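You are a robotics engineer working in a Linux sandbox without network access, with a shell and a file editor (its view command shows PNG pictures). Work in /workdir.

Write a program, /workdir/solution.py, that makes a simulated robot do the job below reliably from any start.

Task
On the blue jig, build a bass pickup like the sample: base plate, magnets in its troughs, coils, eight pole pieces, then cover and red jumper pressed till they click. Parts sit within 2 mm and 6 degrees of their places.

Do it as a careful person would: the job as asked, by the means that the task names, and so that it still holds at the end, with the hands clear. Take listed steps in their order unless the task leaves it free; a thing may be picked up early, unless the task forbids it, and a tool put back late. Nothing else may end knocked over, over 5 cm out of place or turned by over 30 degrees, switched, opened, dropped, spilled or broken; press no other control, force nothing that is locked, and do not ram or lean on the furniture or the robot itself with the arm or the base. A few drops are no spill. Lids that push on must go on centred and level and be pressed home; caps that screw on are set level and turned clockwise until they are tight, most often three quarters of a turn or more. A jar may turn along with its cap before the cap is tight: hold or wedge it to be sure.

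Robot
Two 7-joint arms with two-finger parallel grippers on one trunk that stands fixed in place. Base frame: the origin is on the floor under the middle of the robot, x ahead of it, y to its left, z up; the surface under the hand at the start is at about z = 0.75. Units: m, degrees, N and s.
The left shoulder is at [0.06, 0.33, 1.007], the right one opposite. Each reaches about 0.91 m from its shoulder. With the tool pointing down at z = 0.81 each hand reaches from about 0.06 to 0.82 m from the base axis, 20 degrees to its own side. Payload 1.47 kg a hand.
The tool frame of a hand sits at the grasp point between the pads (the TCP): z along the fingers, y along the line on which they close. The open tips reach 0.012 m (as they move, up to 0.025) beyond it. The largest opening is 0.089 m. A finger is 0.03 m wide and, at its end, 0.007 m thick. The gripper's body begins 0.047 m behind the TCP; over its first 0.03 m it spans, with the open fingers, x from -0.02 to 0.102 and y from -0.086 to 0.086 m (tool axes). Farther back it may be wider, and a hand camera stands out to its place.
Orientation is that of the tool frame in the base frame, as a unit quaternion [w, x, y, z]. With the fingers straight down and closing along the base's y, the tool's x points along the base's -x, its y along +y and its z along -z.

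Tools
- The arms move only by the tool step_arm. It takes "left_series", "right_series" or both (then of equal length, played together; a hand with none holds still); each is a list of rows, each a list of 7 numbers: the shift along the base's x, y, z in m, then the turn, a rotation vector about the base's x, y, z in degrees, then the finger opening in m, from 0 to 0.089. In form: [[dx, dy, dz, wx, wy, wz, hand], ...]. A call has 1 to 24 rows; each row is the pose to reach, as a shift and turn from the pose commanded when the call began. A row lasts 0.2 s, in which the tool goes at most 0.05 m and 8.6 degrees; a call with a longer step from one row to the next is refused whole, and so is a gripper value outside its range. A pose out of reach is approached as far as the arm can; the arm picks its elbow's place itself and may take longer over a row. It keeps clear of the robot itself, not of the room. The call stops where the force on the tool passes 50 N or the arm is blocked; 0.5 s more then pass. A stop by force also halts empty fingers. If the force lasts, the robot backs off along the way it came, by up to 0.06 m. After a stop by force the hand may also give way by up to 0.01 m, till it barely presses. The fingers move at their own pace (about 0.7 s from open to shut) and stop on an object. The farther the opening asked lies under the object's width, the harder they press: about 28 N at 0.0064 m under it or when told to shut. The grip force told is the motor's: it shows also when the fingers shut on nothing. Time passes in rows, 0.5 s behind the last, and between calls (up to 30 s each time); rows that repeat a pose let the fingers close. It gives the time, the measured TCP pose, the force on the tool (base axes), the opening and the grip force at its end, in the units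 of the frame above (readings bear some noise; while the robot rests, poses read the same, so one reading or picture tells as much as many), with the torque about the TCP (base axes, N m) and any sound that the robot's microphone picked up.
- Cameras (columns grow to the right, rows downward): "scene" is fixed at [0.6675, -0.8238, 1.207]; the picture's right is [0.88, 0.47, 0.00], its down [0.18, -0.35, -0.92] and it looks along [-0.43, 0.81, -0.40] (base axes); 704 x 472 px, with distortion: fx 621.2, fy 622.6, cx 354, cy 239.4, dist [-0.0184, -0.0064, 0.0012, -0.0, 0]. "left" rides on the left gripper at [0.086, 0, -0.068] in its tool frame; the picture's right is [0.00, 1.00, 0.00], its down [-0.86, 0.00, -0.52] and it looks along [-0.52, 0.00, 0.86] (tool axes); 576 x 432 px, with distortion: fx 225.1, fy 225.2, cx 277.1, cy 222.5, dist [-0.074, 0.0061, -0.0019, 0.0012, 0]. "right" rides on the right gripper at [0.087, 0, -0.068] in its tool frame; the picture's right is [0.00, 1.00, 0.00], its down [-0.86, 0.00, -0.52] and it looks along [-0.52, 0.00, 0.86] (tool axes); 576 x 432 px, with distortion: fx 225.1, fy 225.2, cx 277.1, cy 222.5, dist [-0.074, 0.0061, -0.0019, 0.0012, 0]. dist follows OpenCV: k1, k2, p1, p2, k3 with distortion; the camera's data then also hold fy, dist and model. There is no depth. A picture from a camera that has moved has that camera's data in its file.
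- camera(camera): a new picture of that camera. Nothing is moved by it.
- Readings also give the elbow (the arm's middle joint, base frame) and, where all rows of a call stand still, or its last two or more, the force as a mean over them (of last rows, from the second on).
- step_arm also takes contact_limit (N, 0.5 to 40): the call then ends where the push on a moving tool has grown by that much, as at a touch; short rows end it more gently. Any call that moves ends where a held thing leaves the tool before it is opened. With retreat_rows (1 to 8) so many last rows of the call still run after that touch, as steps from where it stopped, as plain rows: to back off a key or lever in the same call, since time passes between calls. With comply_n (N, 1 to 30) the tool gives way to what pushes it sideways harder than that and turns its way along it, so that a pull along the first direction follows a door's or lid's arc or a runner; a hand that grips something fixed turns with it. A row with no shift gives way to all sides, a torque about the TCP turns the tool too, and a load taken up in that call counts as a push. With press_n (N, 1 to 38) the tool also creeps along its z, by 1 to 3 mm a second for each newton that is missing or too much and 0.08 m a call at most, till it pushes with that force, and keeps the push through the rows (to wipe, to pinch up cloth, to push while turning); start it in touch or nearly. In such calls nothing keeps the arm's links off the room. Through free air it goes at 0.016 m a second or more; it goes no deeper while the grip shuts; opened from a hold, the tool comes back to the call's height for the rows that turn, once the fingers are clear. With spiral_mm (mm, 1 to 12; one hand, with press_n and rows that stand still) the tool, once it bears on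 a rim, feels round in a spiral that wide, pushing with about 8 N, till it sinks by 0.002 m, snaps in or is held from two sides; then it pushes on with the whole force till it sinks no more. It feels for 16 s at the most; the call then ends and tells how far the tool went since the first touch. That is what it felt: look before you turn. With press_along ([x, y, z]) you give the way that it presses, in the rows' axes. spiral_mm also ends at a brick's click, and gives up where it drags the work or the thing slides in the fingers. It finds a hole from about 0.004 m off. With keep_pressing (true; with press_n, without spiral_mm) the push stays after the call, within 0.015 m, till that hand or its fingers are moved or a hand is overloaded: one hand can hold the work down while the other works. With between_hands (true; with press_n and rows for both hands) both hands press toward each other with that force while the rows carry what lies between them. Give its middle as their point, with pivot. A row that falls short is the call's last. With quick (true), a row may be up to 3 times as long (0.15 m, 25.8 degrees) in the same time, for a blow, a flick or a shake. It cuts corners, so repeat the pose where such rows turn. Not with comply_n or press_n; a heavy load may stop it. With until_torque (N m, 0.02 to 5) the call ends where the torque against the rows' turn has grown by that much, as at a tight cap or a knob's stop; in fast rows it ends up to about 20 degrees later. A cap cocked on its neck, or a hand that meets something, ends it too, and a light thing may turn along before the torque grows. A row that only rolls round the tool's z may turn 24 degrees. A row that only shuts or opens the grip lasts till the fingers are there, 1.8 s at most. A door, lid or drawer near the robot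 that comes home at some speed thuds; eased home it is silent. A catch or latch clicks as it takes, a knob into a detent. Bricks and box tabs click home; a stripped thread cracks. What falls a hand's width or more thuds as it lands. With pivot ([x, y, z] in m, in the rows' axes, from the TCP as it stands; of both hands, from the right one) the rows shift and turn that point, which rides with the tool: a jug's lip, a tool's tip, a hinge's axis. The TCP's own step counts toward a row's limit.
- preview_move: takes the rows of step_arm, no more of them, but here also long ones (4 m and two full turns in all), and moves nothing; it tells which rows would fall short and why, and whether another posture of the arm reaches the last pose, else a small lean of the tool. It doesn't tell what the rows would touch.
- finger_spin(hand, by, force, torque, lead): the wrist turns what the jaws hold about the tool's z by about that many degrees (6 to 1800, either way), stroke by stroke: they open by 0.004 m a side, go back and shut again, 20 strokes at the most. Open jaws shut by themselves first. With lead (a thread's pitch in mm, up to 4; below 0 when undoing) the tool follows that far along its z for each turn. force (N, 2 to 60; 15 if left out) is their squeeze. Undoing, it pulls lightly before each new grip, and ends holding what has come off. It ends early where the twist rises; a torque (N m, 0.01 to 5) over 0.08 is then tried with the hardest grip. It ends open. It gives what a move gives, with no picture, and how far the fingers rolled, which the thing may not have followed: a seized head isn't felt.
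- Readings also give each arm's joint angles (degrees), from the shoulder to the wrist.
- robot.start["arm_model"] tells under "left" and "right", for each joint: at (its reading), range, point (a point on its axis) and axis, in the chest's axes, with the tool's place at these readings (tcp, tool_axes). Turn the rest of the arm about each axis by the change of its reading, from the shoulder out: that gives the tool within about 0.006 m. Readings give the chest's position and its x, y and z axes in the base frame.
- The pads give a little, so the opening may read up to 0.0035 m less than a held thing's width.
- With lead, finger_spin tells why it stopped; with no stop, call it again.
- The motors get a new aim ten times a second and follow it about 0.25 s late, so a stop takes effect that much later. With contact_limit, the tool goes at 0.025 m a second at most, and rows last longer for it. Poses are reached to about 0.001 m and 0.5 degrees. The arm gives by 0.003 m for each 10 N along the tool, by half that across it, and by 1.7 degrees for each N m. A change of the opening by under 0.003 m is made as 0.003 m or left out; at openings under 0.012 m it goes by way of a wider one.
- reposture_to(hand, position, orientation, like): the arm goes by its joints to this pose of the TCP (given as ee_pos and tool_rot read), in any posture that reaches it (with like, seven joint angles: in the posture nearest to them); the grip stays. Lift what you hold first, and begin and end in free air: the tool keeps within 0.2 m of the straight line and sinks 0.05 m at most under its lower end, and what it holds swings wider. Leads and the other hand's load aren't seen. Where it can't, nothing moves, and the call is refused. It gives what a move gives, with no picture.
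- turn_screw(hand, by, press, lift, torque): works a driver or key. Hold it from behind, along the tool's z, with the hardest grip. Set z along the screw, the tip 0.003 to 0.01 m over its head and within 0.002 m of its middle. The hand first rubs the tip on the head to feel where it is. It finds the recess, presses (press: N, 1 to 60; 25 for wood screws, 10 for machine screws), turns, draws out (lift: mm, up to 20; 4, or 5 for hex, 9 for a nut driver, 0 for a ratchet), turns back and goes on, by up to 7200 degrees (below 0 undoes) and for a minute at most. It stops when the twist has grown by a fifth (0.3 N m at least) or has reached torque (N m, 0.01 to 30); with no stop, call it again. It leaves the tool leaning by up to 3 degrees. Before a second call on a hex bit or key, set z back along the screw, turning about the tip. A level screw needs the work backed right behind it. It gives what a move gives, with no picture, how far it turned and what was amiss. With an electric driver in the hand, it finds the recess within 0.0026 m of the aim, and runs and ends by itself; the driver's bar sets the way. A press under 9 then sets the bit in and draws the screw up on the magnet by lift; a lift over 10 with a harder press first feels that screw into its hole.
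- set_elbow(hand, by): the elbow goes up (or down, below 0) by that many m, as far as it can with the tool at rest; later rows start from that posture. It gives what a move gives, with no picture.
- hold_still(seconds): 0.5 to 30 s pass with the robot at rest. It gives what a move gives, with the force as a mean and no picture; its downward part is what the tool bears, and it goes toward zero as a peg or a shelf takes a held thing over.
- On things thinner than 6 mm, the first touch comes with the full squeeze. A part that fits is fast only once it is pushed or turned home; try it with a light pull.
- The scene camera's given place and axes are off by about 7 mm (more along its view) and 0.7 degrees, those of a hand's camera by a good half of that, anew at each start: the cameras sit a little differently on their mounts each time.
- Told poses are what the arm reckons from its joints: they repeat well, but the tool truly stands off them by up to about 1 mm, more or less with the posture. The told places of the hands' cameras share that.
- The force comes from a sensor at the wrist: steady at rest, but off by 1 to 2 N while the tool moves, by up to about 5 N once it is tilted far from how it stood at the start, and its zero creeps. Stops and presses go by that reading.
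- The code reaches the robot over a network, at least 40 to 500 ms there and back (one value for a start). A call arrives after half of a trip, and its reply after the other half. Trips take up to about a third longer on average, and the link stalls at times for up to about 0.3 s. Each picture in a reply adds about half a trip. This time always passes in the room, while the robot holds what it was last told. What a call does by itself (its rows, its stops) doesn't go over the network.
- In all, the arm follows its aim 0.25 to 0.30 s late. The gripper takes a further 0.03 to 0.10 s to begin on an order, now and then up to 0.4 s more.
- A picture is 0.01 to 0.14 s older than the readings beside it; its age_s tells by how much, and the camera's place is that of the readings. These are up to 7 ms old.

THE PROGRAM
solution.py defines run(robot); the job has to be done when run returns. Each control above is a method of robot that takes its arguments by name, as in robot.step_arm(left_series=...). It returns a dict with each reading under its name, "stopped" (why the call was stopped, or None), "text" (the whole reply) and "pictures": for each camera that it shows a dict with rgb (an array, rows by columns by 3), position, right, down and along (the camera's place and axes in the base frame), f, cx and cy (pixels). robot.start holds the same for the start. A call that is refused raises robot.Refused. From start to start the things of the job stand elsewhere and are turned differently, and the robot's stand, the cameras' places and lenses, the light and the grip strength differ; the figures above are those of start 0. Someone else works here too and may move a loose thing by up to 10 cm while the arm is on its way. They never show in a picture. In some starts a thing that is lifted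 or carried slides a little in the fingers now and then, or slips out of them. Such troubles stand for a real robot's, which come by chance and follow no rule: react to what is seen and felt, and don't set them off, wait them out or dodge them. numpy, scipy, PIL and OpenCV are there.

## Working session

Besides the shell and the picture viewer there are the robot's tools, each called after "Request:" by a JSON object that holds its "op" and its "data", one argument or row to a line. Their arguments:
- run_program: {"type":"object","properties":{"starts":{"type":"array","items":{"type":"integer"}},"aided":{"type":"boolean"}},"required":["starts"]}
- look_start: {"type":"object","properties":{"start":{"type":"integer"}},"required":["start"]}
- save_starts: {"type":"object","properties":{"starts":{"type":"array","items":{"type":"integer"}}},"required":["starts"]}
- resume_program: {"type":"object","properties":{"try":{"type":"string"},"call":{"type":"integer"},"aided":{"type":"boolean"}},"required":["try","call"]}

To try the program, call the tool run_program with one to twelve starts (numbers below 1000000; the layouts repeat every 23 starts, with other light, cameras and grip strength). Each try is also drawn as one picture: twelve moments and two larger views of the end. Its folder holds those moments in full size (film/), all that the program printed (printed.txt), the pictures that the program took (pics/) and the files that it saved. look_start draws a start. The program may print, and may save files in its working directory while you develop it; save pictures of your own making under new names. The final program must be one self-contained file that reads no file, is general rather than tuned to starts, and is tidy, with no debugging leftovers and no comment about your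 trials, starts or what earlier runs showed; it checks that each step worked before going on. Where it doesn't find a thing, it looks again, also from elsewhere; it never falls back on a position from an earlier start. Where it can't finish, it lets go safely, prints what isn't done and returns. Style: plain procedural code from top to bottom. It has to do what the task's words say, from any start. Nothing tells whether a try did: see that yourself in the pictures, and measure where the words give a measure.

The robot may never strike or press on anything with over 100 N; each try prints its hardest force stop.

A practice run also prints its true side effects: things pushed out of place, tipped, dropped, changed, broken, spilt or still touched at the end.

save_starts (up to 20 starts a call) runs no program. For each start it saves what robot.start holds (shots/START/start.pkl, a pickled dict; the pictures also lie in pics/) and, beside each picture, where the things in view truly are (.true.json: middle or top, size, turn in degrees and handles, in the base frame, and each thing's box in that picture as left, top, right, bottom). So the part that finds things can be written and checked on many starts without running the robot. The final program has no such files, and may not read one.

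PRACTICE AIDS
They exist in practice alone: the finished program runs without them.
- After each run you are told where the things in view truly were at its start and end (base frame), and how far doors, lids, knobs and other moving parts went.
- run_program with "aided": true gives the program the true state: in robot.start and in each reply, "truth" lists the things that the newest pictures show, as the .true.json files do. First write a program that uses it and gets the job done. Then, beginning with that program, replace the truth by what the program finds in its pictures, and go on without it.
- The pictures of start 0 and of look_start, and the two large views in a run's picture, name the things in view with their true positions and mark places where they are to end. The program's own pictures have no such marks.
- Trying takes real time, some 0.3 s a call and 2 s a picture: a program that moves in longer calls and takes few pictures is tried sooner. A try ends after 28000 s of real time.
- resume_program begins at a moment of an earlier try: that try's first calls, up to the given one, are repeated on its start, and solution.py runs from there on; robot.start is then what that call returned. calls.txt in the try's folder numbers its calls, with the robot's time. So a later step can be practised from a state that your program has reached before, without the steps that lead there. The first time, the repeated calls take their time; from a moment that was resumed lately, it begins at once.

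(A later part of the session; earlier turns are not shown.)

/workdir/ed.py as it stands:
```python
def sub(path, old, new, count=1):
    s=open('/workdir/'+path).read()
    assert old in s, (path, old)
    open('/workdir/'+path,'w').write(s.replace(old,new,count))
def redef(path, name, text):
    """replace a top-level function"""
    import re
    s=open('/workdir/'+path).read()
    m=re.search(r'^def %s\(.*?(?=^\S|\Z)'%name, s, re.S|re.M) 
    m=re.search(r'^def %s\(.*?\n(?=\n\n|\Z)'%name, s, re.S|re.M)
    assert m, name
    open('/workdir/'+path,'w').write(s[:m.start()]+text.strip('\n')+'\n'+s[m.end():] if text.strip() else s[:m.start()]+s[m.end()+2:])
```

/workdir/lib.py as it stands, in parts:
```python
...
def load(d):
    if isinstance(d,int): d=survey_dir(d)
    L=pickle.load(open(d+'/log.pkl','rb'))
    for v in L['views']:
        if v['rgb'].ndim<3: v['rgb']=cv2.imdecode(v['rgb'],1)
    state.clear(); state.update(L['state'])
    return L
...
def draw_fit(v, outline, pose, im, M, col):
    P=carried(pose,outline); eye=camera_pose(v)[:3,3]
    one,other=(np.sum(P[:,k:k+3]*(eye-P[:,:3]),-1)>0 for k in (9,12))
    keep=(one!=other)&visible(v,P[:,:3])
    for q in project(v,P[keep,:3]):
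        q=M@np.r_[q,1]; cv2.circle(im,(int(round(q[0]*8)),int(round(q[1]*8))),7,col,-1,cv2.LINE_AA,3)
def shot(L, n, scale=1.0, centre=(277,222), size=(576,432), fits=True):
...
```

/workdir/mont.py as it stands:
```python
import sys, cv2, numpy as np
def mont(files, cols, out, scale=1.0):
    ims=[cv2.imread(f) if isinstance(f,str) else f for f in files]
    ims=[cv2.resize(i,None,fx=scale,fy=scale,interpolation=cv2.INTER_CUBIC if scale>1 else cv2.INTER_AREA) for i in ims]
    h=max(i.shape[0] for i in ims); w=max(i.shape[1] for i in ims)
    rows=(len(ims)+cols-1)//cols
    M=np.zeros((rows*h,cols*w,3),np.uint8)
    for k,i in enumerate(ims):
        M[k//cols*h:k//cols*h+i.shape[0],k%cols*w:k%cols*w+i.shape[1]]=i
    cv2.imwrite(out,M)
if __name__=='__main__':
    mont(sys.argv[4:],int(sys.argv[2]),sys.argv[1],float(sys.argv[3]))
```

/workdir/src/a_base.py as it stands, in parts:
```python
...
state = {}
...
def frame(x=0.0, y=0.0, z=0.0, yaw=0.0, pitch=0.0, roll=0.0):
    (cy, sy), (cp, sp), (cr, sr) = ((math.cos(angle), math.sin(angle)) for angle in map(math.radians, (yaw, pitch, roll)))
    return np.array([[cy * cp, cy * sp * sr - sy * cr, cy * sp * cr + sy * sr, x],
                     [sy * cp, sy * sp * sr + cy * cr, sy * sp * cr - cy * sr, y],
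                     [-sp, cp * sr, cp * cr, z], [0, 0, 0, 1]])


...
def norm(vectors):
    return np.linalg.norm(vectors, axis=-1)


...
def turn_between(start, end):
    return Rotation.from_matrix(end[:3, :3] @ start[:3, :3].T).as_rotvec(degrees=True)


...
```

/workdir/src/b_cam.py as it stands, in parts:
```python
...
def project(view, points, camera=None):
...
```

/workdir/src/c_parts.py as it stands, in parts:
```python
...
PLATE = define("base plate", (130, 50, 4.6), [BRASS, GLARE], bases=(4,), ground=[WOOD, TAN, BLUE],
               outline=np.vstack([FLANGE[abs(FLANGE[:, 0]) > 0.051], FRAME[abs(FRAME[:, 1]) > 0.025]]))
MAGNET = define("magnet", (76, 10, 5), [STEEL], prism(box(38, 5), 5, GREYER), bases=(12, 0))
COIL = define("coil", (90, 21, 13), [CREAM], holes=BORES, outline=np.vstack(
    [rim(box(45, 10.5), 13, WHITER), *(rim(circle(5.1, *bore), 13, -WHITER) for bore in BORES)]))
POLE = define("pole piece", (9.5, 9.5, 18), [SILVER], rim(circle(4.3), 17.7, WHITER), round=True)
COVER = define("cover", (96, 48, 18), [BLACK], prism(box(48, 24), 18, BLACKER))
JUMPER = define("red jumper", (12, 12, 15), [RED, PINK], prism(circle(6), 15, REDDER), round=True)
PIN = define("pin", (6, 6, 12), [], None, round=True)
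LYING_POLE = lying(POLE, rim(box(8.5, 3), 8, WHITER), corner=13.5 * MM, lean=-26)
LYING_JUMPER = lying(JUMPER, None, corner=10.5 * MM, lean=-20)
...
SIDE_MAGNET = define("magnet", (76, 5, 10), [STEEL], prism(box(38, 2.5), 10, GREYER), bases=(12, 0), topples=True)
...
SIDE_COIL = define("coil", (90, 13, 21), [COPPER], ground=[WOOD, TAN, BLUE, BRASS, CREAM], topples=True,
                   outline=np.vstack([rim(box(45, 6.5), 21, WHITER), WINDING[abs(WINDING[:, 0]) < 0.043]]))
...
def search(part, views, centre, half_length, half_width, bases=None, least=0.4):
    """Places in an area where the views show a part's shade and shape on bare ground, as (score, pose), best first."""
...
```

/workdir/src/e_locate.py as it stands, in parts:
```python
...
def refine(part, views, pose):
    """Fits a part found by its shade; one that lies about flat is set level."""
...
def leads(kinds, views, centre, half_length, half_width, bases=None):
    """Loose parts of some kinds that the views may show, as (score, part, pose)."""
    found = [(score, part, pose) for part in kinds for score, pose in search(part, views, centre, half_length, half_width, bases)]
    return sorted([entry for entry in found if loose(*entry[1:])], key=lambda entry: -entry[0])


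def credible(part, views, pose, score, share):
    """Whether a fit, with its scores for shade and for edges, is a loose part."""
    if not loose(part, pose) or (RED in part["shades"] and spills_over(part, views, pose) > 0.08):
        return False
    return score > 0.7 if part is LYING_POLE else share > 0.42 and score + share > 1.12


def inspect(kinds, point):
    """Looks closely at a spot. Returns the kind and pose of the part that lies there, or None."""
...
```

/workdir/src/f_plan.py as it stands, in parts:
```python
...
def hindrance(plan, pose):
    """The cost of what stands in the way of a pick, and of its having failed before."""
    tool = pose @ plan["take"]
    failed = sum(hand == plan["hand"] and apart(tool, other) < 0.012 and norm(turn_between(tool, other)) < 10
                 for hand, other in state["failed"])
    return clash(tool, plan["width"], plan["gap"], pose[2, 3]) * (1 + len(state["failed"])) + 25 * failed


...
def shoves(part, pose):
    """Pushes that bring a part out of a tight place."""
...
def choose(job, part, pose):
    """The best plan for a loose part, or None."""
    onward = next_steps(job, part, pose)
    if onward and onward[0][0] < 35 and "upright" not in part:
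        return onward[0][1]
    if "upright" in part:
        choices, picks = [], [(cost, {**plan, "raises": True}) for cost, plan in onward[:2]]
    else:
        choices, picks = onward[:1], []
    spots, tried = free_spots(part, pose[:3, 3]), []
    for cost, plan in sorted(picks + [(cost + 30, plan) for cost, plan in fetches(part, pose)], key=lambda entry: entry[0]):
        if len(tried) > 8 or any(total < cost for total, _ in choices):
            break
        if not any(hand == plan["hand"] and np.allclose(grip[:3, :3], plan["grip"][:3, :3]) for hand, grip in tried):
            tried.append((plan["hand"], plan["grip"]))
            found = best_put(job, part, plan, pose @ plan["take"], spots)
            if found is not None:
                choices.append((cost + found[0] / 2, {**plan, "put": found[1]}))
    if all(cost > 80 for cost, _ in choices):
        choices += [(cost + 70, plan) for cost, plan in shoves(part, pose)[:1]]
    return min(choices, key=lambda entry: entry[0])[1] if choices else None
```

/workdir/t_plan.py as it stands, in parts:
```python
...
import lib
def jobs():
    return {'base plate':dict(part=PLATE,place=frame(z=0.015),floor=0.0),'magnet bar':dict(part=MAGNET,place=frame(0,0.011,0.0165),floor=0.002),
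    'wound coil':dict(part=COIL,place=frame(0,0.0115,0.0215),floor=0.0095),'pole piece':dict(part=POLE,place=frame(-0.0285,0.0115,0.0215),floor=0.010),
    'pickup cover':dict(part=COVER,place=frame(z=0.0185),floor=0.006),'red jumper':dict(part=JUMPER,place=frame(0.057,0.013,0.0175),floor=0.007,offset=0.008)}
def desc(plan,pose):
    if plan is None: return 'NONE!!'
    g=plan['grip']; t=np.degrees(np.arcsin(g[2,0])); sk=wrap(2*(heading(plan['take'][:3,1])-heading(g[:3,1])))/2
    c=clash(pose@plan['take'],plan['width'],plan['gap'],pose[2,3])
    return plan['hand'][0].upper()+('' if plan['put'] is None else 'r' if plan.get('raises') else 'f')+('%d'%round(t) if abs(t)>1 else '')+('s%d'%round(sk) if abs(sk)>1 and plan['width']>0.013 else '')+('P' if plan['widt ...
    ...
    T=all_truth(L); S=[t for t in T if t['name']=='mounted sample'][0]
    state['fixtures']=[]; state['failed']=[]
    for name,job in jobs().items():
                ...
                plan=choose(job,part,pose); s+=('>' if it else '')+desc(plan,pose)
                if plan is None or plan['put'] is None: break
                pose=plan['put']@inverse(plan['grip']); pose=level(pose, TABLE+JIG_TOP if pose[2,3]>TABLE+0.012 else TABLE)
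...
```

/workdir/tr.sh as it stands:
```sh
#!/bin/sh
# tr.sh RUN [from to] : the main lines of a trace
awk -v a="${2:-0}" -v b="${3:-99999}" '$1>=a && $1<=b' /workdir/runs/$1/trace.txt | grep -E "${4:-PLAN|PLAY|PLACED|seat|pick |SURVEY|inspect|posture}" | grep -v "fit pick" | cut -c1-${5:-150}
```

```bash
cd /workdir && nproc && cat t_map.py | head -30 && python3 - <<'E'
from ed import *
s=open('t_plan.py').read()
s=s.replace("def jobs():\n    return {","def jobs():\n    return {k:{'offset':0.0,**v} for k,v in _jobs().items()}\ndef _jobs():\n    return {")
s=s.replace("    if plan is None: return 'NONE!!'\n","    if plan is None: return 'NONE!!'\n    if 'push' in plan: return plan['hand'][0].upper()+('topple' if plan['push'][2]>0 else 'shove%d'%(norm(plan['push'])*1000))\n")
s=s.replace("state['failed']=[]","state['failed']=[]; state['missed']=[]")
s=s.replace("if plan is None or plan['put'] is None: break","if plan is None or plan.get('put') is None: break")
open('t_plan.py','w').write(s)
E
(for k in 0 1 2 3 4 5 6 7 8 9 10 11 12 13 14 15 16 17 18 19 20 21 22; do echo $k; done) | xargs -P $(nproc) -n 1 python3 t_plan.py 2>&1 | sort -n
```

```text
2
from lib import *
def setup(k):
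    L=load(k); jig=state['jig0']; state['bench']=jig; state['survey']=L['views'][14:]; state['tried']=[]
    state['heights']=np.full(plan_grid(jig,*BENCH,CELL).shape[:2],CLUTTER); state['fixtures']=[]
    spots=[apply(jig,[a,b,0]) for a in np.arange(0.35,-0.5,-0.14) for b in (-0.08,0.1)]
    map_bench(spots)
    return L
if __name__=='__main__':
  ims=[]
  for k in map(int,sys.argv[1:]):
    t0=time.time(); setup(k); print(time.time()-t0)
    ims.append(cv2.applyColorMap((state['heights'][::-1]/0.02*255).astype(np.uint8),cv2.COLORMAP_JET))
  mont(ims,2,'v/a.png',1.2)
                                                                          ~~~~~~~^^^^^^^^^^^^
                                                                          ~~~~~~~^^^^^^^^^^^^
                                                                          ~~~~~~~^^^^^^^^^^^^
                                                                          ~~~~~~~^^^^^^^^^^^^
                                                                          ~~~~~~~^^^^^^^^^^^^
                                                                          ~~~~~~~^^^^^^^^^^^^
                                                                          ~~~~~~~^^^^^^^^^^^^
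                                                                          ~~~~~~~^^^^^^^^^^^^
                                                                          ~~~~~~~^^^^^^^^^^^^
                                                                          ~~~~~~~^^^^^^^^^^^^
                                                                          ~~~~~~~^^^^^^^^^^^^
                                                                          ~~~~~~~^^^^^^^^^^^^
                                                                          ~~~~~~~^^^^^^^^^^^^
                                                                          ~~~~~~~^^^^^^^^^^^^
                                                                          ~~~~~~~^^^^^^^^^^^^
                                                                          ~~~~~~~^^^^^^^^^^^^
                                                                          ~~~~~~~^^^^^^^^^^^^
                                                                          ~~~~~~~^^^^^^^^^^^^
                                                                          ~~~~~~~^^^^^^^^^^^^
                                                                          ~~~~~~~^^^^^^^^^^^^
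                                                                          ~~~~~~~^^^^^^^^^^^^
                                                                          ~~~~~~~^^^^^^^^^^^^
                                                                          ~~~~~~~^^^^^^^^^^^^
                                                         ~~~~~~~~~~~~~~~~~~~^~~~~~~~~~~~~~~~~~~~~~~~~~~~~~
                                                         ~~~~~~~~~~~~~~~~~~~^~~~~~~~~~~~~~~~~~~~~~~~~~~~~~
                                                         ~~~~~~~~~~~~~~~~~~~^~~~~~~~~~~~~~~~~~~~~~~~~~~~~~
                                                         ~~~~~~~~~~~~~~~~~~~^~~~~~~~~~~~~~~~~~~~~~~~~~~~~~
                                                         ~~~~~~~~~~~~~~~~~~~^~~~~~~~~~~~~~~~~~~~~~~~~~~~~~
                                                         ~~~~~~~~~~~~~~~~~~~^~~~~~~~~~~~~~~~~~~~~~~~~~~~~~
                                                         ~~~~~~~~~~~~~~~~~~~^~~~~~~~~~~~~~~~~~~~~~~~~~~~~~
                                                         ~~~~~~~~~~~~~~~~~~~^~~~~~~~~~~~~~~~~~~~~~~~~~~~~~
                                                         ~~~~~~~~~~~~~~~~~~~^~~~~~~~~~~~~~~~~~~~~~~~~~~~~~
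                                                         ~~~~~~~~~~~~~~~~~~~^~~~~~~~~~~~~~~~~~~~~~~~~~~~~~
                                                         ~~~~~~~~~~~~~~~~~~~^~~~~~~~~~~~~~~~~~~~~~~~~~~~~~
                                                         ~~~~~~~~~~~~~~~~~~~^~~~~~~~~~~~~~~~~~~~~~~~~~~~~~
                                                         ~~~~~~~~~~~~~~~~~~~^~~~~~~~~~~~~~~~~~~~~~~~~~~~~~
                                                         ~~~~~~~~~~~~~~~~~~~^~~~~~~~~~~~~~~~~~~~~~~~~~~~~~
                                                         ~~~~~~~~~~~~~~~~~~~^~~~~~~~~~~~~~~~~~~~~~~~~~~~~~
                                                         ~~~~~~~~~~~~~~~~~~~^~~~~~~~~~~~~~~~~~~~~~~~~~~~~~
                                                         ~~~~~~~~~~~~~~~~~~~^~~~~~~~~~~~~~~~~~~~~~~~~~~~~~
                                                         ~~~~~~~~~~~~~~~~~~~^~~~~~~~~~~~~~~~~~~~~~~~~~~~~~
                                                         ~~~~~~~~~~~~~~~~~~~^~~~~~~~~~~~~~~~~~~~~~~~~~~~~~
                                                         ~~~~~~~~~~~~~~~~~~~^~~~~~~~~~~~~~~~~~~~~~~~~~~~~~
                                                         ~~~~~~~~~~~~~~~~~~~^~~~~~~~~~~~~~~~~~~~~~~~~~~~~~
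                                                         ~~~~~~~~~~~~~~~~~~~^~~~~~~~~~~~~~~~~~~~~~~~~~~~~~
                                                         ~~~~~~~~~~~~~~~~~~~^~~~~~~~~~~~~~~~~~~~~~~~~~~~~~
                                        ~~~~~~~~~~~~~~^^^^^^
                                        ~~~~~~~~~~~~~~^^^^^^
                                        ~~~~~~~~~~~~~~^^^^^^
                                        ~~~~~~~~~~~~~~^^^^^^
                                        ~~~~~~~~~~~~~~^^^^^^
                                        ~~~~~~~~~~~~~~^^^^^^
                                        ~~~~~~~~~~~~~~^^^^^^
                                        ~~~~~~~~~~~~~~^^^^^^
                                        ~~~~~~~~~~~~~~^^^^^^
                                        ~~~~~~~~~~~~~~^^^^^^
                                        ~~~~~~~~~~~~~~^^^^^^
                                        ~~~~~~~~~~~~~~^^^^^^
                                        ~~~~~~~~~~~~~~^^^^^^
                                        ~~~~~~~~~~~~~~^^^^^^
                                        ~~~~~~~~~~~~~~^^^^^^
                                        ~~~~~~~~~~~~~~^^^^^^
                                        ~~~~~~~~~~~~~~^^^^^^
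                                        ~~~~~~~~~~~~~~^^^^^^
                                        ~~~~~~~~~~~~~~^^^^^^
                                        ~~~~~~~~~~~~~~^^^^^^
                                        ~~~~~~~~~~~~~~^^^^^^
                                        ~~~~~~~~~~~~~~^^^^^^
                                        ~~~~~~~~~~~~~~^^^^^^
    for cost, plan in sorted(picks + [(cost + 30, plan) for cost, plan in fetches(part, pose)], key=lambda entry: entry[0]):
    for cost, plan in sorted(picks + [(cost + 30, plan) for cost, plan in fetches(part, pose)], key=lambda entry: entry[0]):
    for cost, plan in sorted(picks + [(cost + 30, plan) for cost, plan in fetches(part, pose)], key=lambda entry: entry[0]):
    for cost, plan in sorted(picks + [(cost + 30, plan) for cost, plan in fetches(part, pose)], key=lambda entry: entry[0]):
    for cost, plan in sorted(picks + [(cost + 30, plan) for cost, plan in fetches(part, pose)], key=lambda entry: entry[0]):
    for cost, plan in sorted(picks + [(cost + 30, plan) for cost, plan in fetches(part, pose)], key=lambda entry: entry[0]):
    for cost, plan in sorted(picks + [(cost + 30, plan) for cost, plan in fetches(part, pose)], key=lambda entry: entry[0]):
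    for cost, plan in sorted(picks + [(cost + 30, plan) for cost, plan in fetches(part, pose)], key=lambda entry: entry[0]):
    for cost, plan in sorted(picks + [(cost + 30, plan) for cost, plan in fetches(part, pose)], key=lambda entry: entry[0]):
    for cost, plan in sorted(picks + [(cost + 30, plan) for cost, plan in fetches(part, pose)], key=lambda entry: entry[0]):
    for cost, plan in sorted(picks + [(cost + 30, plan) for cost, plan in fetches(part, pose)], key=lambda entry: entry[0]):
    for cost, plan in sorted(picks + [(cost + 30, plan) for cost, plan in fetches(part, pose)], key=lambda entry: entry[0]):
    for cost, plan in sorted(picks + [(cost + 30, plan) for cost, plan in fetches(part, pose)], key=lambda entry: entry[0]):
    for cost, plan in sorted(picks + [(cost + 30, plan) for cost, plan in fetches(part, pose)], key=lambda entry: entry[0]):
    for cost, plan in sorted(picks + [(cost + 30, plan) for cost, plan in fetches(part, pose)], key=lambda entry: entry[0]):
    for cost, plan in sorted(picks + [(cost + 30, plan) for cost, plan in fetches(part, pose)], key=lambda entry: entry[0]):
    for cost, plan in sorted(picks + [(cost + 30, plan) for cost, plan in fetches(part, pose)], key=lambda entry: entry[0]):
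    for cost, plan in sorted(picks + [(cost + 30, plan) for cost, plan in fetches(part, pose)], key=lambda entry: entry[0]):
    for cost, plan in sorted(picks + [(cost + 30, plan) for cost, plan in fetches(part, pose)], key=lambda entry: entry[0]):
    for cost, plan in sorted(picks + [(cost + 30, plan) for cost, plan in fetches(part, pose)], key=lambda entry: entry[0]):
    for cost, plan in sorted(picks + [(cost + 30, plan) for cost, plan in fetches(part, pose)], key=lambda entry: entry[0]):
    for cost, plan in sorted(picks + [(cost + 30, plan) for cost, plan in fetches(part, pose)], key=lambda entry: entry[0]):
    for cost, plan in sorted(picks + [(cost + 30, plan) for cost, plan in fetches(part, pose)], key=lambda entry: entry[0]):
    for cost, take, grip, width, gap in fetching_grips(part) for hand in HANDS
    for cost, take, grip, width, gap in fetching_grips(part) for hand in HANDS
    for cost, take, grip, width, gap in fetching_grips(part) for hand in HANDS
    for cost, take, grip, width, gap in fetching_grips(part) for hand in HANDS
    for cost, take, grip, width, gap in fetching_grips(part) for hand in HANDS
    for cost, take, grip, width, gap in fetching_grips(part) for hand in HANDS
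    for cost, take, grip, width, gap in fetching_grips(part) for hand in HANDS
    for cost, take, grip, width, gap in fetching_grips(part) for hand in HANDS
    for cost, take, grip, width, gap in fetching_grips(part) for hand in HANDS
    for cost, take, grip, width, gap in fetching_grips(part) for hand in HANDS
    for cost, take, grip, width, gap in fetching_grips(part) for hand in HANDS
    for cost, take, grip, width, gap in fetching_grips(part) for hand in HANDS
    for cost, take, grip, width, gap in fetching_grips(part) for hand in HANDS
    for cost, take, grip, width, gap in fetching_grips(part) for hand in HANDS
    for cost, take, grip, width, gap in fetching_grips(part) for hand in HANDS
    for cost, take, grip, width, gap in fetching_grips(part) for hand in HANDS
    for cost, take, grip, width, gap in fetching_grips(part) for hand in HANDS
    for cost, take, grip, width, gap in fetching_grips(part) for hand in HANDS
    for cost, take, grip, width, gap in fetching_grips(part) for hand in HANDS
    for cost, take, grip, width, gap in fetching_grips(part) for hand in HANDS
    for cost, take, grip, width, gap in fetching_grips(part) for hand in HANDS
    for cost, take, grip, width, gap in fetching_grips(part) for hand in HANDS
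    for cost, take, grip, width, gap in fetching_grips(part) for hand in HANDS
    offsets = [0.0] + [0.015, 0.03] * int(span > 0.05) + [span / 2 + 0.006] * (tilt == 0 and span < 0.095)
    offsets = [0.0] + [0.015, 0.03] * int(span > 0.05) + [span / 2 + 0.006] * (tilt == 0 and span < 0.095)
    offsets = [0.0] + [0.015, 0.03] * int(span > 0.05) + [span / 2 + 0.006] * (tilt == 0 and span < 0.095)
    offsets = [0.0] + [0.015, 0.03] * int(span > 0.05) + [span / 2 + 0.006] * (tilt == 0 and span < 0.095)
    offsets = [0.0] + [0.015, 0.03] * int(span > 0.05) + [span / 2 + 0.006] * (tilt == 0 and span < 0.095)
    offsets = [0.0] + [0.015, 0.03] * int(span > 0.05) + [span / 2 + 0.006] * (tilt == 0 and span < 0.095)
    offsets = [0.0] + [0.015, 0.03] * int(span > 0.05) + [span / 2 + 0.006] * (tilt == 0 and span < 0.095)
    offsets = [0.0] + [0.015, 0.03] * int(span > 0.05) + [span / 2 + 0.006] * (tilt == 0 and span < 0.095)
    offsets = [0.0] + [0.015, 0.03] * int(span > 0.05) + [span / 2 + 0.006] * (tilt == 0 and span < 0.095)
    offsets = [0.0] + [0.015, 0.03] * int(span > 0.05) + [span / 2 + 0.006] * (tilt == 0 and span < 0.095)
    offsets = [0.0] + [0.015, 0.03] * int(span > 0.05) + [span / 2 + 0.006] * (tilt == 0 and span < 0.095)
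    offsets = [0.0] + [0.015, 0.03] * int(span > 0.05) + [span / 2 + 0.006] * (tilt == 0 and span < 0.095)
    offsets = [0.0] + [0.015, 0.03] * int(span > 0.05) + [span / 2 + 0.006] * (tilt == 0 and span < 0.095)
    offsets = [0.0] + [0.015, 0.03] * int(span > 0.05) + [span / 2 + 0.006] * (tilt == 0 and span < 0.095)
    offsets = [0.0] + [0.015, 0.03] * int(span > 0.05) + [span / 2 + 0.006] * (tilt == 0 and span < 0.095)
    offsets = [0.0] + [0.015, 0.03] * int(span > 0.05) + [span / 2 + 0.006] * (tilt == 0 and span < 0.095)
    offsets = [0.0] + [0.015, 0.03] * int(span > 0.05) + [span / 2 + 0.006] * (tilt == 0 and span < 0.095)
    offsets = [0.0] + [0.015, 0.03] * int(span > 0.05) + [span / 2 + 0.006] * (tilt == 0 and span < 0.095)
    offsets = [0.0] + [0.015, 0.03] * int(span > 0.05) + [span / 2 + 0.006] * (tilt == 0 and span < 0.095)
    offsets = [0.0] + [0.015, 0.03] * int(span > 0.05) + [span / 2 + 0.006] * (tilt == 0 and span < 0.095)
    offsets = [0.0] + [0.015, 0.03] * int(span > 0.05) + [span / 2 + 0.006] * (tilt == 0 and span < 0.095)
    offsets = [0.0] + [0.015, 0.03] * int(span > 0.05) + [span / 2 + 0.006] * (tilt == 0 and span < 0.095)
    offsets = [0.0] + [0.015, 0.03] * int(span > 0.05) + [span / 2 + 0.006] * (tilt == 0 and span < 0.095)
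    plan=choose(job,part,pose); s+=('>' if it else '')+desc(plan,pose)
    plan=choose(job,part,pose); s+=('>' if it else '')+desc(plan,pose)
    plan=choose(job,part,pose); s+=('>' if it else '')+desc(plan,pose)
    plan=choose(job,part,pose); s+=('>' if it else '')+desc(plan,pose)
    plan=choose(job,part,pose); s+=('>' if it else '')+desc(plan,pose)
    plan=choose(job,part,pose); s+=('>' if it else '')+desc(plan,pose)
    plan=choose(job,part,pose); s+=('>' if it else '')+desc(plan,pose)
    plan=choose(job,part,pose); s+=('>' if it else '')+desc(plan,pose)
    plan=choose(job,part,pose); s+=('>' if it else '')+desc(plan,pose)
    plan=choose(job,part,pose); s+=('>' if it else '')+desc(plan,pose)
    plan=choose(job,part,pose); s+=('>' if it else '')+desc(plan,pose)
    plan=choose(job,part,pose); s+=('>' if it else '')+desc(plan,pose)
    plan=choose(job,part,pose); s+=('>' if it else '')+desc(plan,pose)
    plan=choose(job,part,pose); s+=('>' if it else '')+desc(plan,pose)
    plan=choose(job,part,pose); s+=('>' if it else '')+desc(plan,pose)
    plan=choose(job,part,pose); s+=('>' if it else '')+desc(plan,pose)
    plan=choose(job,part,pose); s+=('>' if it else '')+desc(plan,pose)
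    plan=choose(job,part,pose); s+=('>' if it else '')+desc(plan,pose)
    plan=choose(job,part,pose); s+=('>' if it else '')+desc(plan,pose)
    plan=choose(job,part,pose); s+=('>' if it else '')+desc(plan,pose)
    plan=choose(job,part,pose); s+=('>' if it else '')+desc(plan,pose)
    plan=choose(job,part,pose); s+=('>' if it else '')+desc(plan,pose)
    plan=choose(job,part,pose); s+=('>' if it else '')+desc(plan,pose)
  File "/workdir/src/f_plan.py", line 157, in fetching_grips
  File "/workdir/src/f_plan.py", line 157, in fetching_grips
  File "/workdir/src/f_plan.py", line 157, in fetching_grips
  File "/workdir/src/f_plan.py", line 157, in fetching_grips
  File "/workdir/src/f_plan.py", line 157, in fetching_grips
  File "/workdir/src/f_plan.py", line 157, in fetching_grips
  File "/workdir/src/f_plan.py", line 157, in fetching_grips
  File "/workdir/src/f_plan.py", line 157, in fetching_grips
  File "/workdir/src/f_plan.py", line 157, in fetching_grips
  File "/workdir/src/f_plan.py", line 157, in fetching_grips
  File "/workdir/src/f_plan.py", line 157, in fetching_grips
  File "/workdir/src/f_plan.py", line 157, in fetching_grips
  File "/workdir/src/f_plan.py", line 157, in fetching_grips
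  File "/workdir/src/f_plan.py", line 157, in fetching_grips
  File "/workdir/src/f_plan.py", line 157, in fetching_grips
  File "/workdir/src/f_plan.py", line 157, in fetching_grips
  File "/workdir/src/f_plan.py", line 157, in fetching_grips
  File "/workdir/src/f_plan.py", line 157, in fetching_grips
  File "/workdir/src/f_plan.py", line 157, in fetching_grips
  File "/workdir/src/f_plan.py", line 157, in fetching_grips
  File "/workdir/src/f_plan.py", line 157, in fetching_grips
  File "/workdir/src/f_plan.py", line 157, in fetching_grips
  File "/workdir/src/f_plan.py", line 157, in fetching_grips
  File "/workdir/src/f_plan.py", line 177, in fetches
  File "/workdir/src/f_plan.py", line 177, in fetches
  File "/workdir/src/f_plan.py", line 177, in fetches
  File "/workdir/src/f_plan.py", line 177, in fetches
  File "/workdir/src/f_plan.py", line 177, in fetches
  File "/workdir/src/f_plan.py", line 177, in fetches
  File "/workdir/src/f_plan.py", line 177, in fetches
  File "/workdir/src/f_plan.py", line 177, in fetches
  File "/workdir/src/f_plan.py", line 177, in fetches
  File "/workdir/src/f_plan.py", line 177, in fetches
  File "/workdir/src/f_plan.py", line 177, in fetches
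  File "/workdir/src/f_plan.py", line 177, in fetches
  File "/workdir/src/f_plan.py", line 177, in fetches
  File "/workdir/src/f_plan.py", line 177, in fetches
  File "/workdir/src/f_plan.py", line 177, in fetches
  File "/workdir/src/f_plan.py", line 177, in fetches
  File "/workdir/src/f_plan.py", line 177, in fetches
  File "/workdir/src/f_plan.py", line 177, in fetches
  File "/workdir/src/f_plan.py", line 177, in fetches
  File "/workdir/src/f_plan.py", line 177, in fetches
  File "/workdir/src/f_plan.py", line 177, in fetches
  File "/workdir/src/f_plan.py", line 177, in fetches
  File "/workdir/src/f_plan.py", line 177, in fetches
  File "/workdir/src/f_plan.py", line 230, in choose
  File "/workdir/src/f_plan.py", line 230, in choose
  File "/workdir/src/f_plan.py", line 230, in choose
  File "/workdir/src/f_plan.py", line 230, in choose
  File "/workdir/src/f_plan.py", line 230, in choose
  File "/workdir/src/f_plan.py", line 230, in choose
  File "/workdir/src/f_plan.py", line 230, in choose
  File "/workdir/src/f_plan.py", line 230, in choose
  File "/workdir/src/f_plan.py", line 230, in choose
  File "/workdir/src/f_plan.py", line 230, in choose
  File "/workdir/src/f_plan.py", line 230, in choose
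  File "/workdir/src/f_plan.py", line 230, in choose
  File "/workdir/src/f_plan.py", line 230, in choose
  File "/workdir/src/f_plan.py", line 230, in choose
  File "/workdir/src/f_plan.py", line 230, in choose
  File "/workdir/src/f_plan.py", line 230, in choose
  File "/workdir/src/f_plan.py", line 230, in choose
  File "/workdir/src/f_plan.py", line 230, in choose
  File "/workdir/src/f_plan.py", line 230, in choose
  File "/workdir/src/f_plan.py", line 230, in choose
  File "/workdir/src/f_plan.py", line 230, in choose
  File "/workdir/src/f_plan.py", line 230, in choose
  File "/workdir/src/f_plan.py", line 230, in choose
  File "/workdir/t_plan.py", line 35, in <module>
  File "/workdir/t_plan.py", line 35, in <module>
  File "/workdir/t_plan.py", line 35, in <module>
  File "/workdir/t_plan.py", line 35, in <module>
  File "/workdir/t_plan.py", line 35, in <module>
  File "/workdir/t_plan.py", line 35, in <module>
  File "/workdir/t_plan.py", line 35, in <module>
  File "/workdir/t_plan.py", line 35, in <module>
  File "/workdir/t_plan.py", line 35, in <module>
  File "/workdir/t_plan.py", line 35, in <module>
  File "/workdir/t_plan.py", line 35, in <module>
  File "/workdir/t_plan.py", line 35, in <module>
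  File "/workdir/t_plan.py", line 35, in <module>
  File "/workdir/t_plan.py", line 35, in <module>
  File "/workdir/t_plan.py", line 35, in <module>
  File "/workdir/t_plan.py", line 35, in <module>
  File "/workdir/t_plan.py", line 35, in <module>
  File "/workdir/t_plan.py", line 35, in <module>
  File "/workdir/t_plan.py", line 35, in <module>
  File "/workdir/t_plan.py", line 35, in <module>
  File "/workdir/t_plan.py", line 35, in <module>
  File "/workdir/t_plan.py", line 35, in <module>
  File "/workdir/t_plan.py", line 35, in <module>
Traceback (most recent call last):
Traceback (most recent call last):
Traceback (most recent call last):
Traceback (most recent call last):
Traceback (most recent call last):
Traceback (most recent call last):
Traceback (most recent call last):
Traceback (most recent call last):
Traceback (most recent call last):
Traceback (most recent call last):
Traceback (most recent call last):
Traceback (most recent call last):
Traceback (most recent call last):
Traceback (most recent call last):
Traceback (most recent call last):
Traceback (most recent call last):
Traceback (most recent call last):
Traceback (most recent call last):
Traceback (most recent call last):
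Traceback (most recent call last):
Traceback (most recent call last):
Traceback (most recent call last):
Traceback (most recent call last):
TypeError: can't multiply sequence by non-int of type 'numpy.bool'
TypeError: can't multiply sequence by non-int of type 'numpy.bool'
TypeError: can't multiply sequence by non-int of type 'numpy.bool'
TypeError: can't multiply sequence by non-int of type 'numpy.bool'
TypeError: can't multiply sequence by non-int of type 'numpy.bool'
TypeError: can't multiply sequence by non-int of type 'numpy.bool'
TypeError: can't multiply sequence by non-int of type 'numpy.bool'
TypeError: can't multiply sequence by non-int of type 'numpy.bool'
TypeError: can't multiply sequence by non-int of type 'numpy.bool'
TypeError: can't multiply sequence by non-int of type 'numpy.bool'
TypeError: can't multiply sequence by non-int of type 'numpy.bool'
TypeError: can't multiply sequence by non-int of type 'numpy.bool'
TypeError: can't multiply sequence by non-int of type 'numpy.bool'
TypeError: can't multiply sequence by non-int of type 'numpy.bool'
TypeError: can't multiply sequence by non-int of type 'numpy.bool'
TypeError: can't multiply sequence by non-int of type 'numpy.bool'
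TypeError: can't multiply sequence by non-int of type 'numpy.bool'
TypeError: can't multiply sequence by non-int of type 'numpy.bool'
TypeError: can't multiply sequence by non-int of type 'numpy.bool'
TypeError: can't multiply sequence by non-int of type 'numpy.bool'
TypeError: can't multiply sequence by non-int of type 'numpy.bool'
TypeError: can't multiply sequence by non-int of type 'numpy.bool'
TypeError: can't multiply sequence by non-int of type 'numpy.bool'
```

```bash
cd /workdir && python3 - <<'E'
from ed import *
sub('src/f_plan.py','[span / 2 + 0.006] * (tilt == 0 and span < 0.095)','[span / 2 + 0.006] * int(tilt == 0 and span < 0.095)')
E
grep -n "\] \* (" src/*.py | cut -c1-170; python3 t_plan.py 0 2>&1 | tail -3
```

```text
src/b_cam.py:156:    one, other = (np.sum(placed[:, k:k + 3] * (camera_pose(view)[:3, 3] - placed[:, :3]), -1) > 0 for k in (9, 12))
src/c_parts.py:105:        top = TABLE + base + part["size"][2] * (0.75 if "upright" in part else 1)
src/d_bench.py:20:                found += [(share * score / norm(pose[:3, 3] - point), pose)] * (share > 0.5)
src/e_locate.py:140:        points = [hint] * (hint is not None and not surveys) + untried([entry for entry in found if entry[0] > 0.66 - 0.1 * surveys])[:3]
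0 L | L Lc6 | L L | L R L R L L L L | L | Lr55>L 3s
```

```bash
cd /workdir && seq 1 22 | xargs -P 2 -n 1 python3 t_plan.py 2>&1 | sort -n | cut -c1-200 | head -40
cat > t_side.py <<'E'
from lib import *
L=load('runs/020_start14'); 
state['fixtures']=[(PIN, state['bench'] @ frame(side * 0.056, -side * 0.013), 0.025) for side in (-1, 1)]; state['missed']=[]; state['failed']=[]
views=[L['views'][54],L['views'][55]]
point=np.array([0.89,0.286,0.75])
found=leads([COIL,SIDE_COIL],views,frame(*point),0.14,0.14,(0,6,12))
ims=[]
for score,part,pose in found[:5]:
    p,sh=refine(part,views,pose)
    print('%.2f'%score,part is SIDE_COIL,np.round(p[:3,3]*1000,1),np.round(turn_between(np.eye(4),p),1),'%.2f'%sh,credible(part,views,p,score,sh))
    if not ims:
        for n in (54,55):
            im=shot(L,n,4,p[:3,3],(500,400),fits=False); c=project(L['views'][n],p[None,:3,3])[0]
            draw_fit(L['views'][n],part['outline'],p,im,np.array([[4,0,250-4*c[0]],[0,4,200-4*c[1]]]),(0,255,0)); ims.append(im)
print([t for t in L['truth'][55] if 'coil' in t['name']])
cv2.imwrite('v/a.png',np.hstack(ims))
E
python3 t_side.py 2>&1 | tail -8 | cut -c1-600
```

```text
1 Lf41c6>L | L L | Lf41c4>L L | Rf10>R8 R L L L R L L | L | Lr55>L 4s
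2 L | L L | L Lf20>L | L L L L L L L L | Lc21 | Lf>Lr55>L 3s
3 Lshove44 | Lf>R Lf>R | R Lf20c12>R | R8 R Rc6 R R R R R | R | Lr55>R 5s
4 Lshove24 | L L | Lf54>L Lf20c4>L | L L L L L L Lfc12>L L | L | Rr55c21>L 6s
5 L8c13 | L Lc4 | Lshove23 Lshove54 | Lr55>L L Lc30 L L L L L | L | Lf>Rr55>L 7s
6 Lf10>L-12 | L-17 L-17 | Lf>L17 L17 | L12 Rf>L12 L12 Rf>L12 Rf>L12 L12 Rf>L12 L12 | R12 | Lf>Lr55>R8 7s
7 Lshove24 | L L | Lf27>L L | R L L L L L L L | L | Lr55>L 4s
8 Lf27>R | R8 R8 | Lf27>R Lf>R | R R R R R R R R | R | Rr55>R 5s
9 L | L Lc18 | Lc12 L | L L8 Lc13 L L L Lf>L Rf>L | R8 | Lr55>L 4s
10 Lf10P>L | L L | Lc13 Lshove24 | L L L L L R L L | L | Lr55>L 5s
11 L | L L | L L | L L Rf>L L L L L Rf>L | R8 | Lr55>L 4s
12 L | L8 L | Lf54>L Lshove24 | L8 L8 L-8c14 L8 L8 L8 L8 L8 | L | Lf34>Lr55>L 4s
13 Lf41>R | Lf10>R Lf>R | Lf>R Lf10>R8 | Rf34>R8 R8 R8 R8 R8 R8 R8c23 R8 | R | Lf>Lr55>R 6s
14 Lf27>L | Lc6 Lc6 | Lshove24 L | L L L L L L L L | L | Lfc4>Lr55>L 5s
15 Lshove23 | L L | Lshove43 L | L R L Lc24 L L L Lc15 | L | Rr55c21>R 4s
16 L | L L | Lf41>L Lshove54 | R L Rr55c5>L L L L R L | L | Lf>Lr55>L 6s
17 Lshove24 | Lf>R Lf>R | Lf-10>R Lshove54 | R R R Rc6 R R R Rc6 | R | Lr55>R 7s
18 Lf>R8 | R R | Lf>R R | Rf20>R8 R R Rc6 R R Rc24 R | R | Rf>Rr55>R 7s
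19 L | L L | Lf41>L L | L L L L L R R L | L | Lr55c9>L 5s
20 Lf>R | R R | Lf>R Lf>R | Rfc7>R R R R R R R R | R | Lf10>Lr55>R 7s
21 Lf20>R | Rc18 R | Lf10>R Lf>R8 | Lf27>R8 R8 Rf20>R8 R8 R-8 R8 R8 R8 | R | Lr55>R 12s
22 Lshove24 | L L | Lf48s-12>L L8 | L L R L R L R8 Lc11 | L | Lr55c7>L 4s
0.72 True [889.9 286.1 750.4] [ 0.  -0.  27.5] 0.97 True
[{'name': 'wound coil', 'centre': [0.89, 0.286, 0.761], 'size': [0.09, 0.021, 0.013], 'yaw': -153.0, 'tilt': 90, 'foot_top_z': [0.75, 0.771]}, {'name': 'wound coil', 'centre': [0.746, 0.313, 0.756], 'size': [0.09, 0.021, 0.013], 'yaw': -128.0, 'tilt': 0, 'foot_top_z': [0.75, 0.763]}]
```

View /workdir/v/a.png

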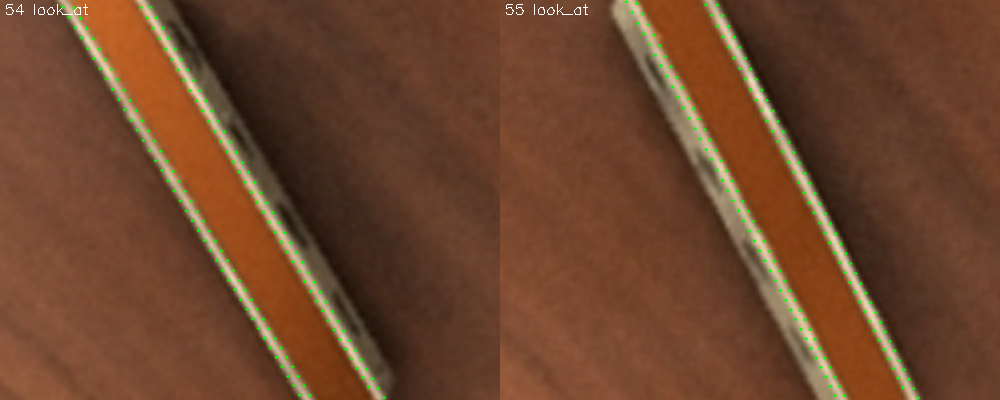

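```bash
cd /workdir && python3 - <<'E'
from ed import *
sub('src/f_plan.py','''    if all(cost > 80 for cost, _ in choices):
        choices += [(cost + 70, plan) for cost, plan in shoves(part, pose)[:1]]
''','''    if not choices or hindrance(min(choices, key=lambda entry: entry[0])[1], pose) > 40:
        choices += [(cost + 70, plan) for cost, plan in shoves(part, pose)[:1]]
''')
E
seq 0 22 | xargs -P 2 -n 1 python3 t_plan.py 2>&1 | sort -n | cut -c1-200 | head -40
```

```text
0 L | L Lc6 | L L | L R L R L L L L | L | Lr55>L 3s
1 Lf41c6>L | L L | Lf41c4>L L | Rf10>R8 R L L L R L L | L | Lr55>L 4s
2 L | L L | L Lf20>L | L L L L L L L L | Lc21 | Lf>Lr55>L 4s
3 Lshove44 | Lf>R Lf>R | R Lf20c12>R | R8 R Rc6 R R R R R | R | Lr55>R 7s
4 Lf20P>L8 | L L | Lf54>L Lf20c4>L | L L L L L L Lfc12>L L | L | Rr55c21>L 6s
5 L8c13 | L Lc4 | Lf48s48>L Lshove54 | Lr55>L L Lc30 L L L L L | L | Lf>Rr55>L 7s
6 Lf10>L-12 | L-17 L-17 | Lf>L17 L17 | L12 Rf>L12 L12 Rf>L12 Rf>L12 L12 Rf>L12 L12 | R12 | Lf>Lr55>R8 7s
7 Lf27P>L | L L | Lf27>L L | R L L L L L L L | L | Lr55>L 4s
8 Lf27>R | R8 R8 | Lf27>R Lf>R | R R R R R R R R | R | Rr55>R 5s
9 L | L Lc18 | Lc12 L | L L8 Lc13 L L L Lf>L Rf>L | R8 | Lr55>L 6s
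10 Lf10P>L | L L | Lc13 Lf48s-36>L | L L L L L R L L | L | Lr55>L 5s
11 L | L L | L L | L L Rf>L L L L L Rf>L | R8 | Lr55>L 4s
12 L | L8 L | Lf54>L Lf48s24>L | L8 L8 L-8c14 L8 L8 L8 L8 L8 | L | Lf34>Lr55>L 6s
13 Lf41>R | Lf10>R Lf>R | Lf>R Lf10>R8 | Rf34>R8 R8 R8 R8 R8 R8 R8c23 R8 | R | Lf>Lr55>R 7s
14 Lf27>L | Lc6 Lc6 | Lf54s-36>L L | L L L L L L L L | L | Lfc4>Lr55>L 5s
15 Lf27P>L | L L | Lshove43 L | L R L Lc24 L L L Lc15 | L | Rr55c21>R 4s
16 L | L L | Lf41>L Lf48c29>L | R L Rr55c5>L L L L R L | L | Lf>Lr55>L 5s
17 Lf34P>R | Lf>R Lf>R | Lf-10>R Lf48s-36>R | R R R Rc6 R R R Rc6 | R | Lr55>R 6s
18 Lf>R8 | R R | Lf>R R | Rf20>R8 R R Rc6 R R Rc24 R | R | Rf>Rr55>R 7s
19 L | L L | Lf41>L L | L L L L L R R L | L | Lr55c9>L 4s
20 Lf>R | R R | Lf>R Lf>R | Rfc7>R R R R R R R R | R | Lf10>Lr55>R 8s
21 Lf20>R | Rc18 R | Lf10>R Lf>R8 | Lf27>R8 R8 Rf20>R8 R8 R-8 R8 R8 R8 | R | Lr55>R 12s
22 Lf41P>L | L L | Lf48s-12>L L8 | L L R L R L R8 Lc11 | L | Lr55c7>L 4s
```

```bash
cd /workdir && cat > t_replay.py <<'E'
"""t_replay.py RUN [name...]: repeats every inspect of a run offline with the present code and prints where it differs"""
from lib import *
import lib, re
KINDS={'base':[PLATE],'magnet':[MAGNET,SIDE_MAGNET],'coil':[COIL,SIDE_COIL],'pole':[POLE,LYING_POLE],'cover':[COVER],'red':[JUMPER,LYING_JUMPER]}
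BY={k:v for k,v in vars(lib).items() if isinstance(v,dict) and 'shades' in v}
n=same=0
for d in sorted(glob.glob('runs/%s*'%sys.argv[1])):
    L=load(d); snap=0
    for l in open(d+'/trace.txt'):
        w=l.split()
        if w[2]=='SNAP': snap=int(w[3])
        if w[2]!='inspect' or (len(sys.argv)>2 and w[3] not in sys.argv[2:]): continue
        last=int(w[1][1:])
        while L['views'][last]['tag']!='look_at': last-=1
        views=L['views'][last-1:last+1]
        S=pickle.loads(L['snaps'][snap]['state']); state.update(S); state['fixtures']=[(BY[p],a,b) for p,a,b in S['fixtures']]; state['missed']=[]; state['tried']=[]
        point=np.array(re.search(r'\[(.*?)\]',l).group(1).split(),float)/1000
        lib.look_at=lambda hand,point: views; lib.carve=lambda *a,**k: None; lib.closed_end_first=lambda hand,pose: pose
        r=lib.inspect(KINDS[w[3]],point)
        old=re.findall(r'\[([^\[]*?)\|',l); old=np.array(old[0].split(),float) if old else None
        kind=None if r is None else [k for k,v in BY.items() if v is r[0]][0]
        was='lying' if 'lying' in l else 'side' if ' side ' in l else 'plain'
        now=None if r is None else 'lying' if 'upright' in r[0] else 'side' if r[0]['topples'] else 'plain'
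        n+=1
        if (old is None and r is None) or (old is not None and r is not None and was==now and norm(old-r[1][:3,3]*1000)<1.5): same+=1
        else: print(d[5:],w[0],w[1],w[3],'was',was,old,'now',kind,None if r is None else np.round(r[1][:3,3]*1000,1),flush=True)
print(same,'of',n,'same')
E
(python3 t_replay.py 020 magnet red 2>&1 | tail -20 | cut -c1-200) & (python3 t_replay.py 020 coil 2>&1 | tail -20| cut -c1-200); wait; ./tr.sh 020_start3 0 260 "PLAN|inspect|pick " | head
```

```text
020_start14 359 v55 coil was plain [746.4 312.7 750.4] now SIDE_COIL [889.9 286.1 750.4]
020_start16 421 v75 coil was plain None now COIL [693.3  31.4 750.2]
47 of 49 same
020_start12 438 v60 magnet was plain None now MAGNET [693.6  23.4 766.6]
020_start12 510 v80 magnet was plain [677.3  39.4 765.9] now MAGNET [694.1  23.1 767. ]
020_start12 531 v83 magnet was plain [677.4  39.3 765.9] now MAGNET [694.   22.8 766.7]
020_start13 483 v65 magnet was plain None now MAGNET [753.4 173.4 762.2]
67 of 71 same
 133 v29 inspect base plate [845. 200. 754.] [843.8 197.8 759.5|-7.0 13.5 169.4]
 133 v29 PLAN left fetch tilt 34 skew 0  clash 29.0 [-302. -129.   28.]
 144 v30 pick True [-0.9 0.0 -0.7|0.0 -0.0 0.0] gap 50.0 F [ 0.8 -2.3  0.9]
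 159 v32 inspect base plate [776. 232. 750.] [776.9 230.9 749.4|0.0 -0.0 -149.9]
 159 v32 PLAN left direct tilt 4 skew 0  clash 0.0 
 170 v33 pick True [0.2 0.0 -1.4|0.0 0.1 -0.0] gap 50.0 F [ 0.1  0.1 -1.4]
 190 v35 inspect base plate [650. -79. 750.] [663.5 -89.9 770.4|5.3 0.8 -135.7]
 190 v35 PLAN right direct tilt 0 skew 0  clash 0.0 
 200 v36 pick True [-0.6 0.0 -0.6|-0.0 0.3 0.0] gap 50.0 F [ 0.4  0.1 -1. ]
 232 v41 inspect magnet [726. 113. 762.] [725.4 114.3 761.9|0.0 -0.0 44.8]
```

```bash
cd /workdir && ./tr.sh 020_start12 380 560 "PLAN|inspect|pick |PLAY|PLACED|FEEL|seat|SNAP" 170; ./tr.sh 020_start13 470 500 "PLAN|inspect|pick |PLAY|PLACED|FEEL|seat|SNAP" 170;  ./tr.sh 020_start16 400 450 "PLAN|inspect|pick |PLAY|PLACED|FEEL|seat|SNAP|refine" 170
```

```text
 384 v54 inspect magnet [694.  22. 767.] [693.3 23.6 766.5|0.0 -0.0 45.0]
 384 v54 PLAN left fetch tilt 34 skew 0  clash 66.0 [-45. -80.  30.]
 395 v55 pick False None gap 19.2 F [ 0.9 -0.1  3.4]
 405 v57 inspect magnet [693.  24. 767.] [693.5 23.3 766.5|0.0 -0.0 44.9]
 405 v57 PLAN right fetch tilt 34 skew 0  clash 66.0 [-45. -80.  30.]
 422 v58 pick False None gap 18.4 F [-1.2 -0.7  1.1]
 438 v60 inspect magnet [694.  23. 766.] None
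 510 v80 inspect magnet [679.  38. 762.] [677.3 39.4 765.9|-0.0 0.0 45.3]
 510 v80 PLAN left fetch tilt 34 skew 0  clash 30.0 [-45. -80.  30.]
 521 v81 pick False None gap 18.4 F [-0.4  0.6  1.1]
 531 v83 inspect magnet [677.  39. 766.] [677.4 39.3 765.9|-0.0 0.0 45.3]
 531 v83 PLAN left direct tilt 0 skew 0  clash 77.0 
 542 v84   FEEL magnet pick 1.10
 552 v84 pick True [0.3 -0.0 -1.0|0.0 -0.0 0.0] gap 10.0 F [ 0.2  0.3 -0.8]
 471 v63 pick False None gap 0.0 F [-0.1 -0.4  3.9]
 483 v65 inspect magnet [758. 169. 763.] None
 496 v71 inspect magnet [929.  21. 750.] None
 405 v72   refine coil [693.3 31.4 750.0|0.0 -0.0 135.8] 0.82
 405 v72 inspect coil [693.  31. 750.] [693.3 31.4 750.0|0.0 -0.0 135.8]
 405 v72 PLAN left fetch tilt 0 skew 0  clash 12.0 [-128.  -17.   27.]
 414 v73 pick False None gap 29.6 F [-0.7  0.3  0.8]
 421 v75 inspect coil [693.  31. 750.] None
```

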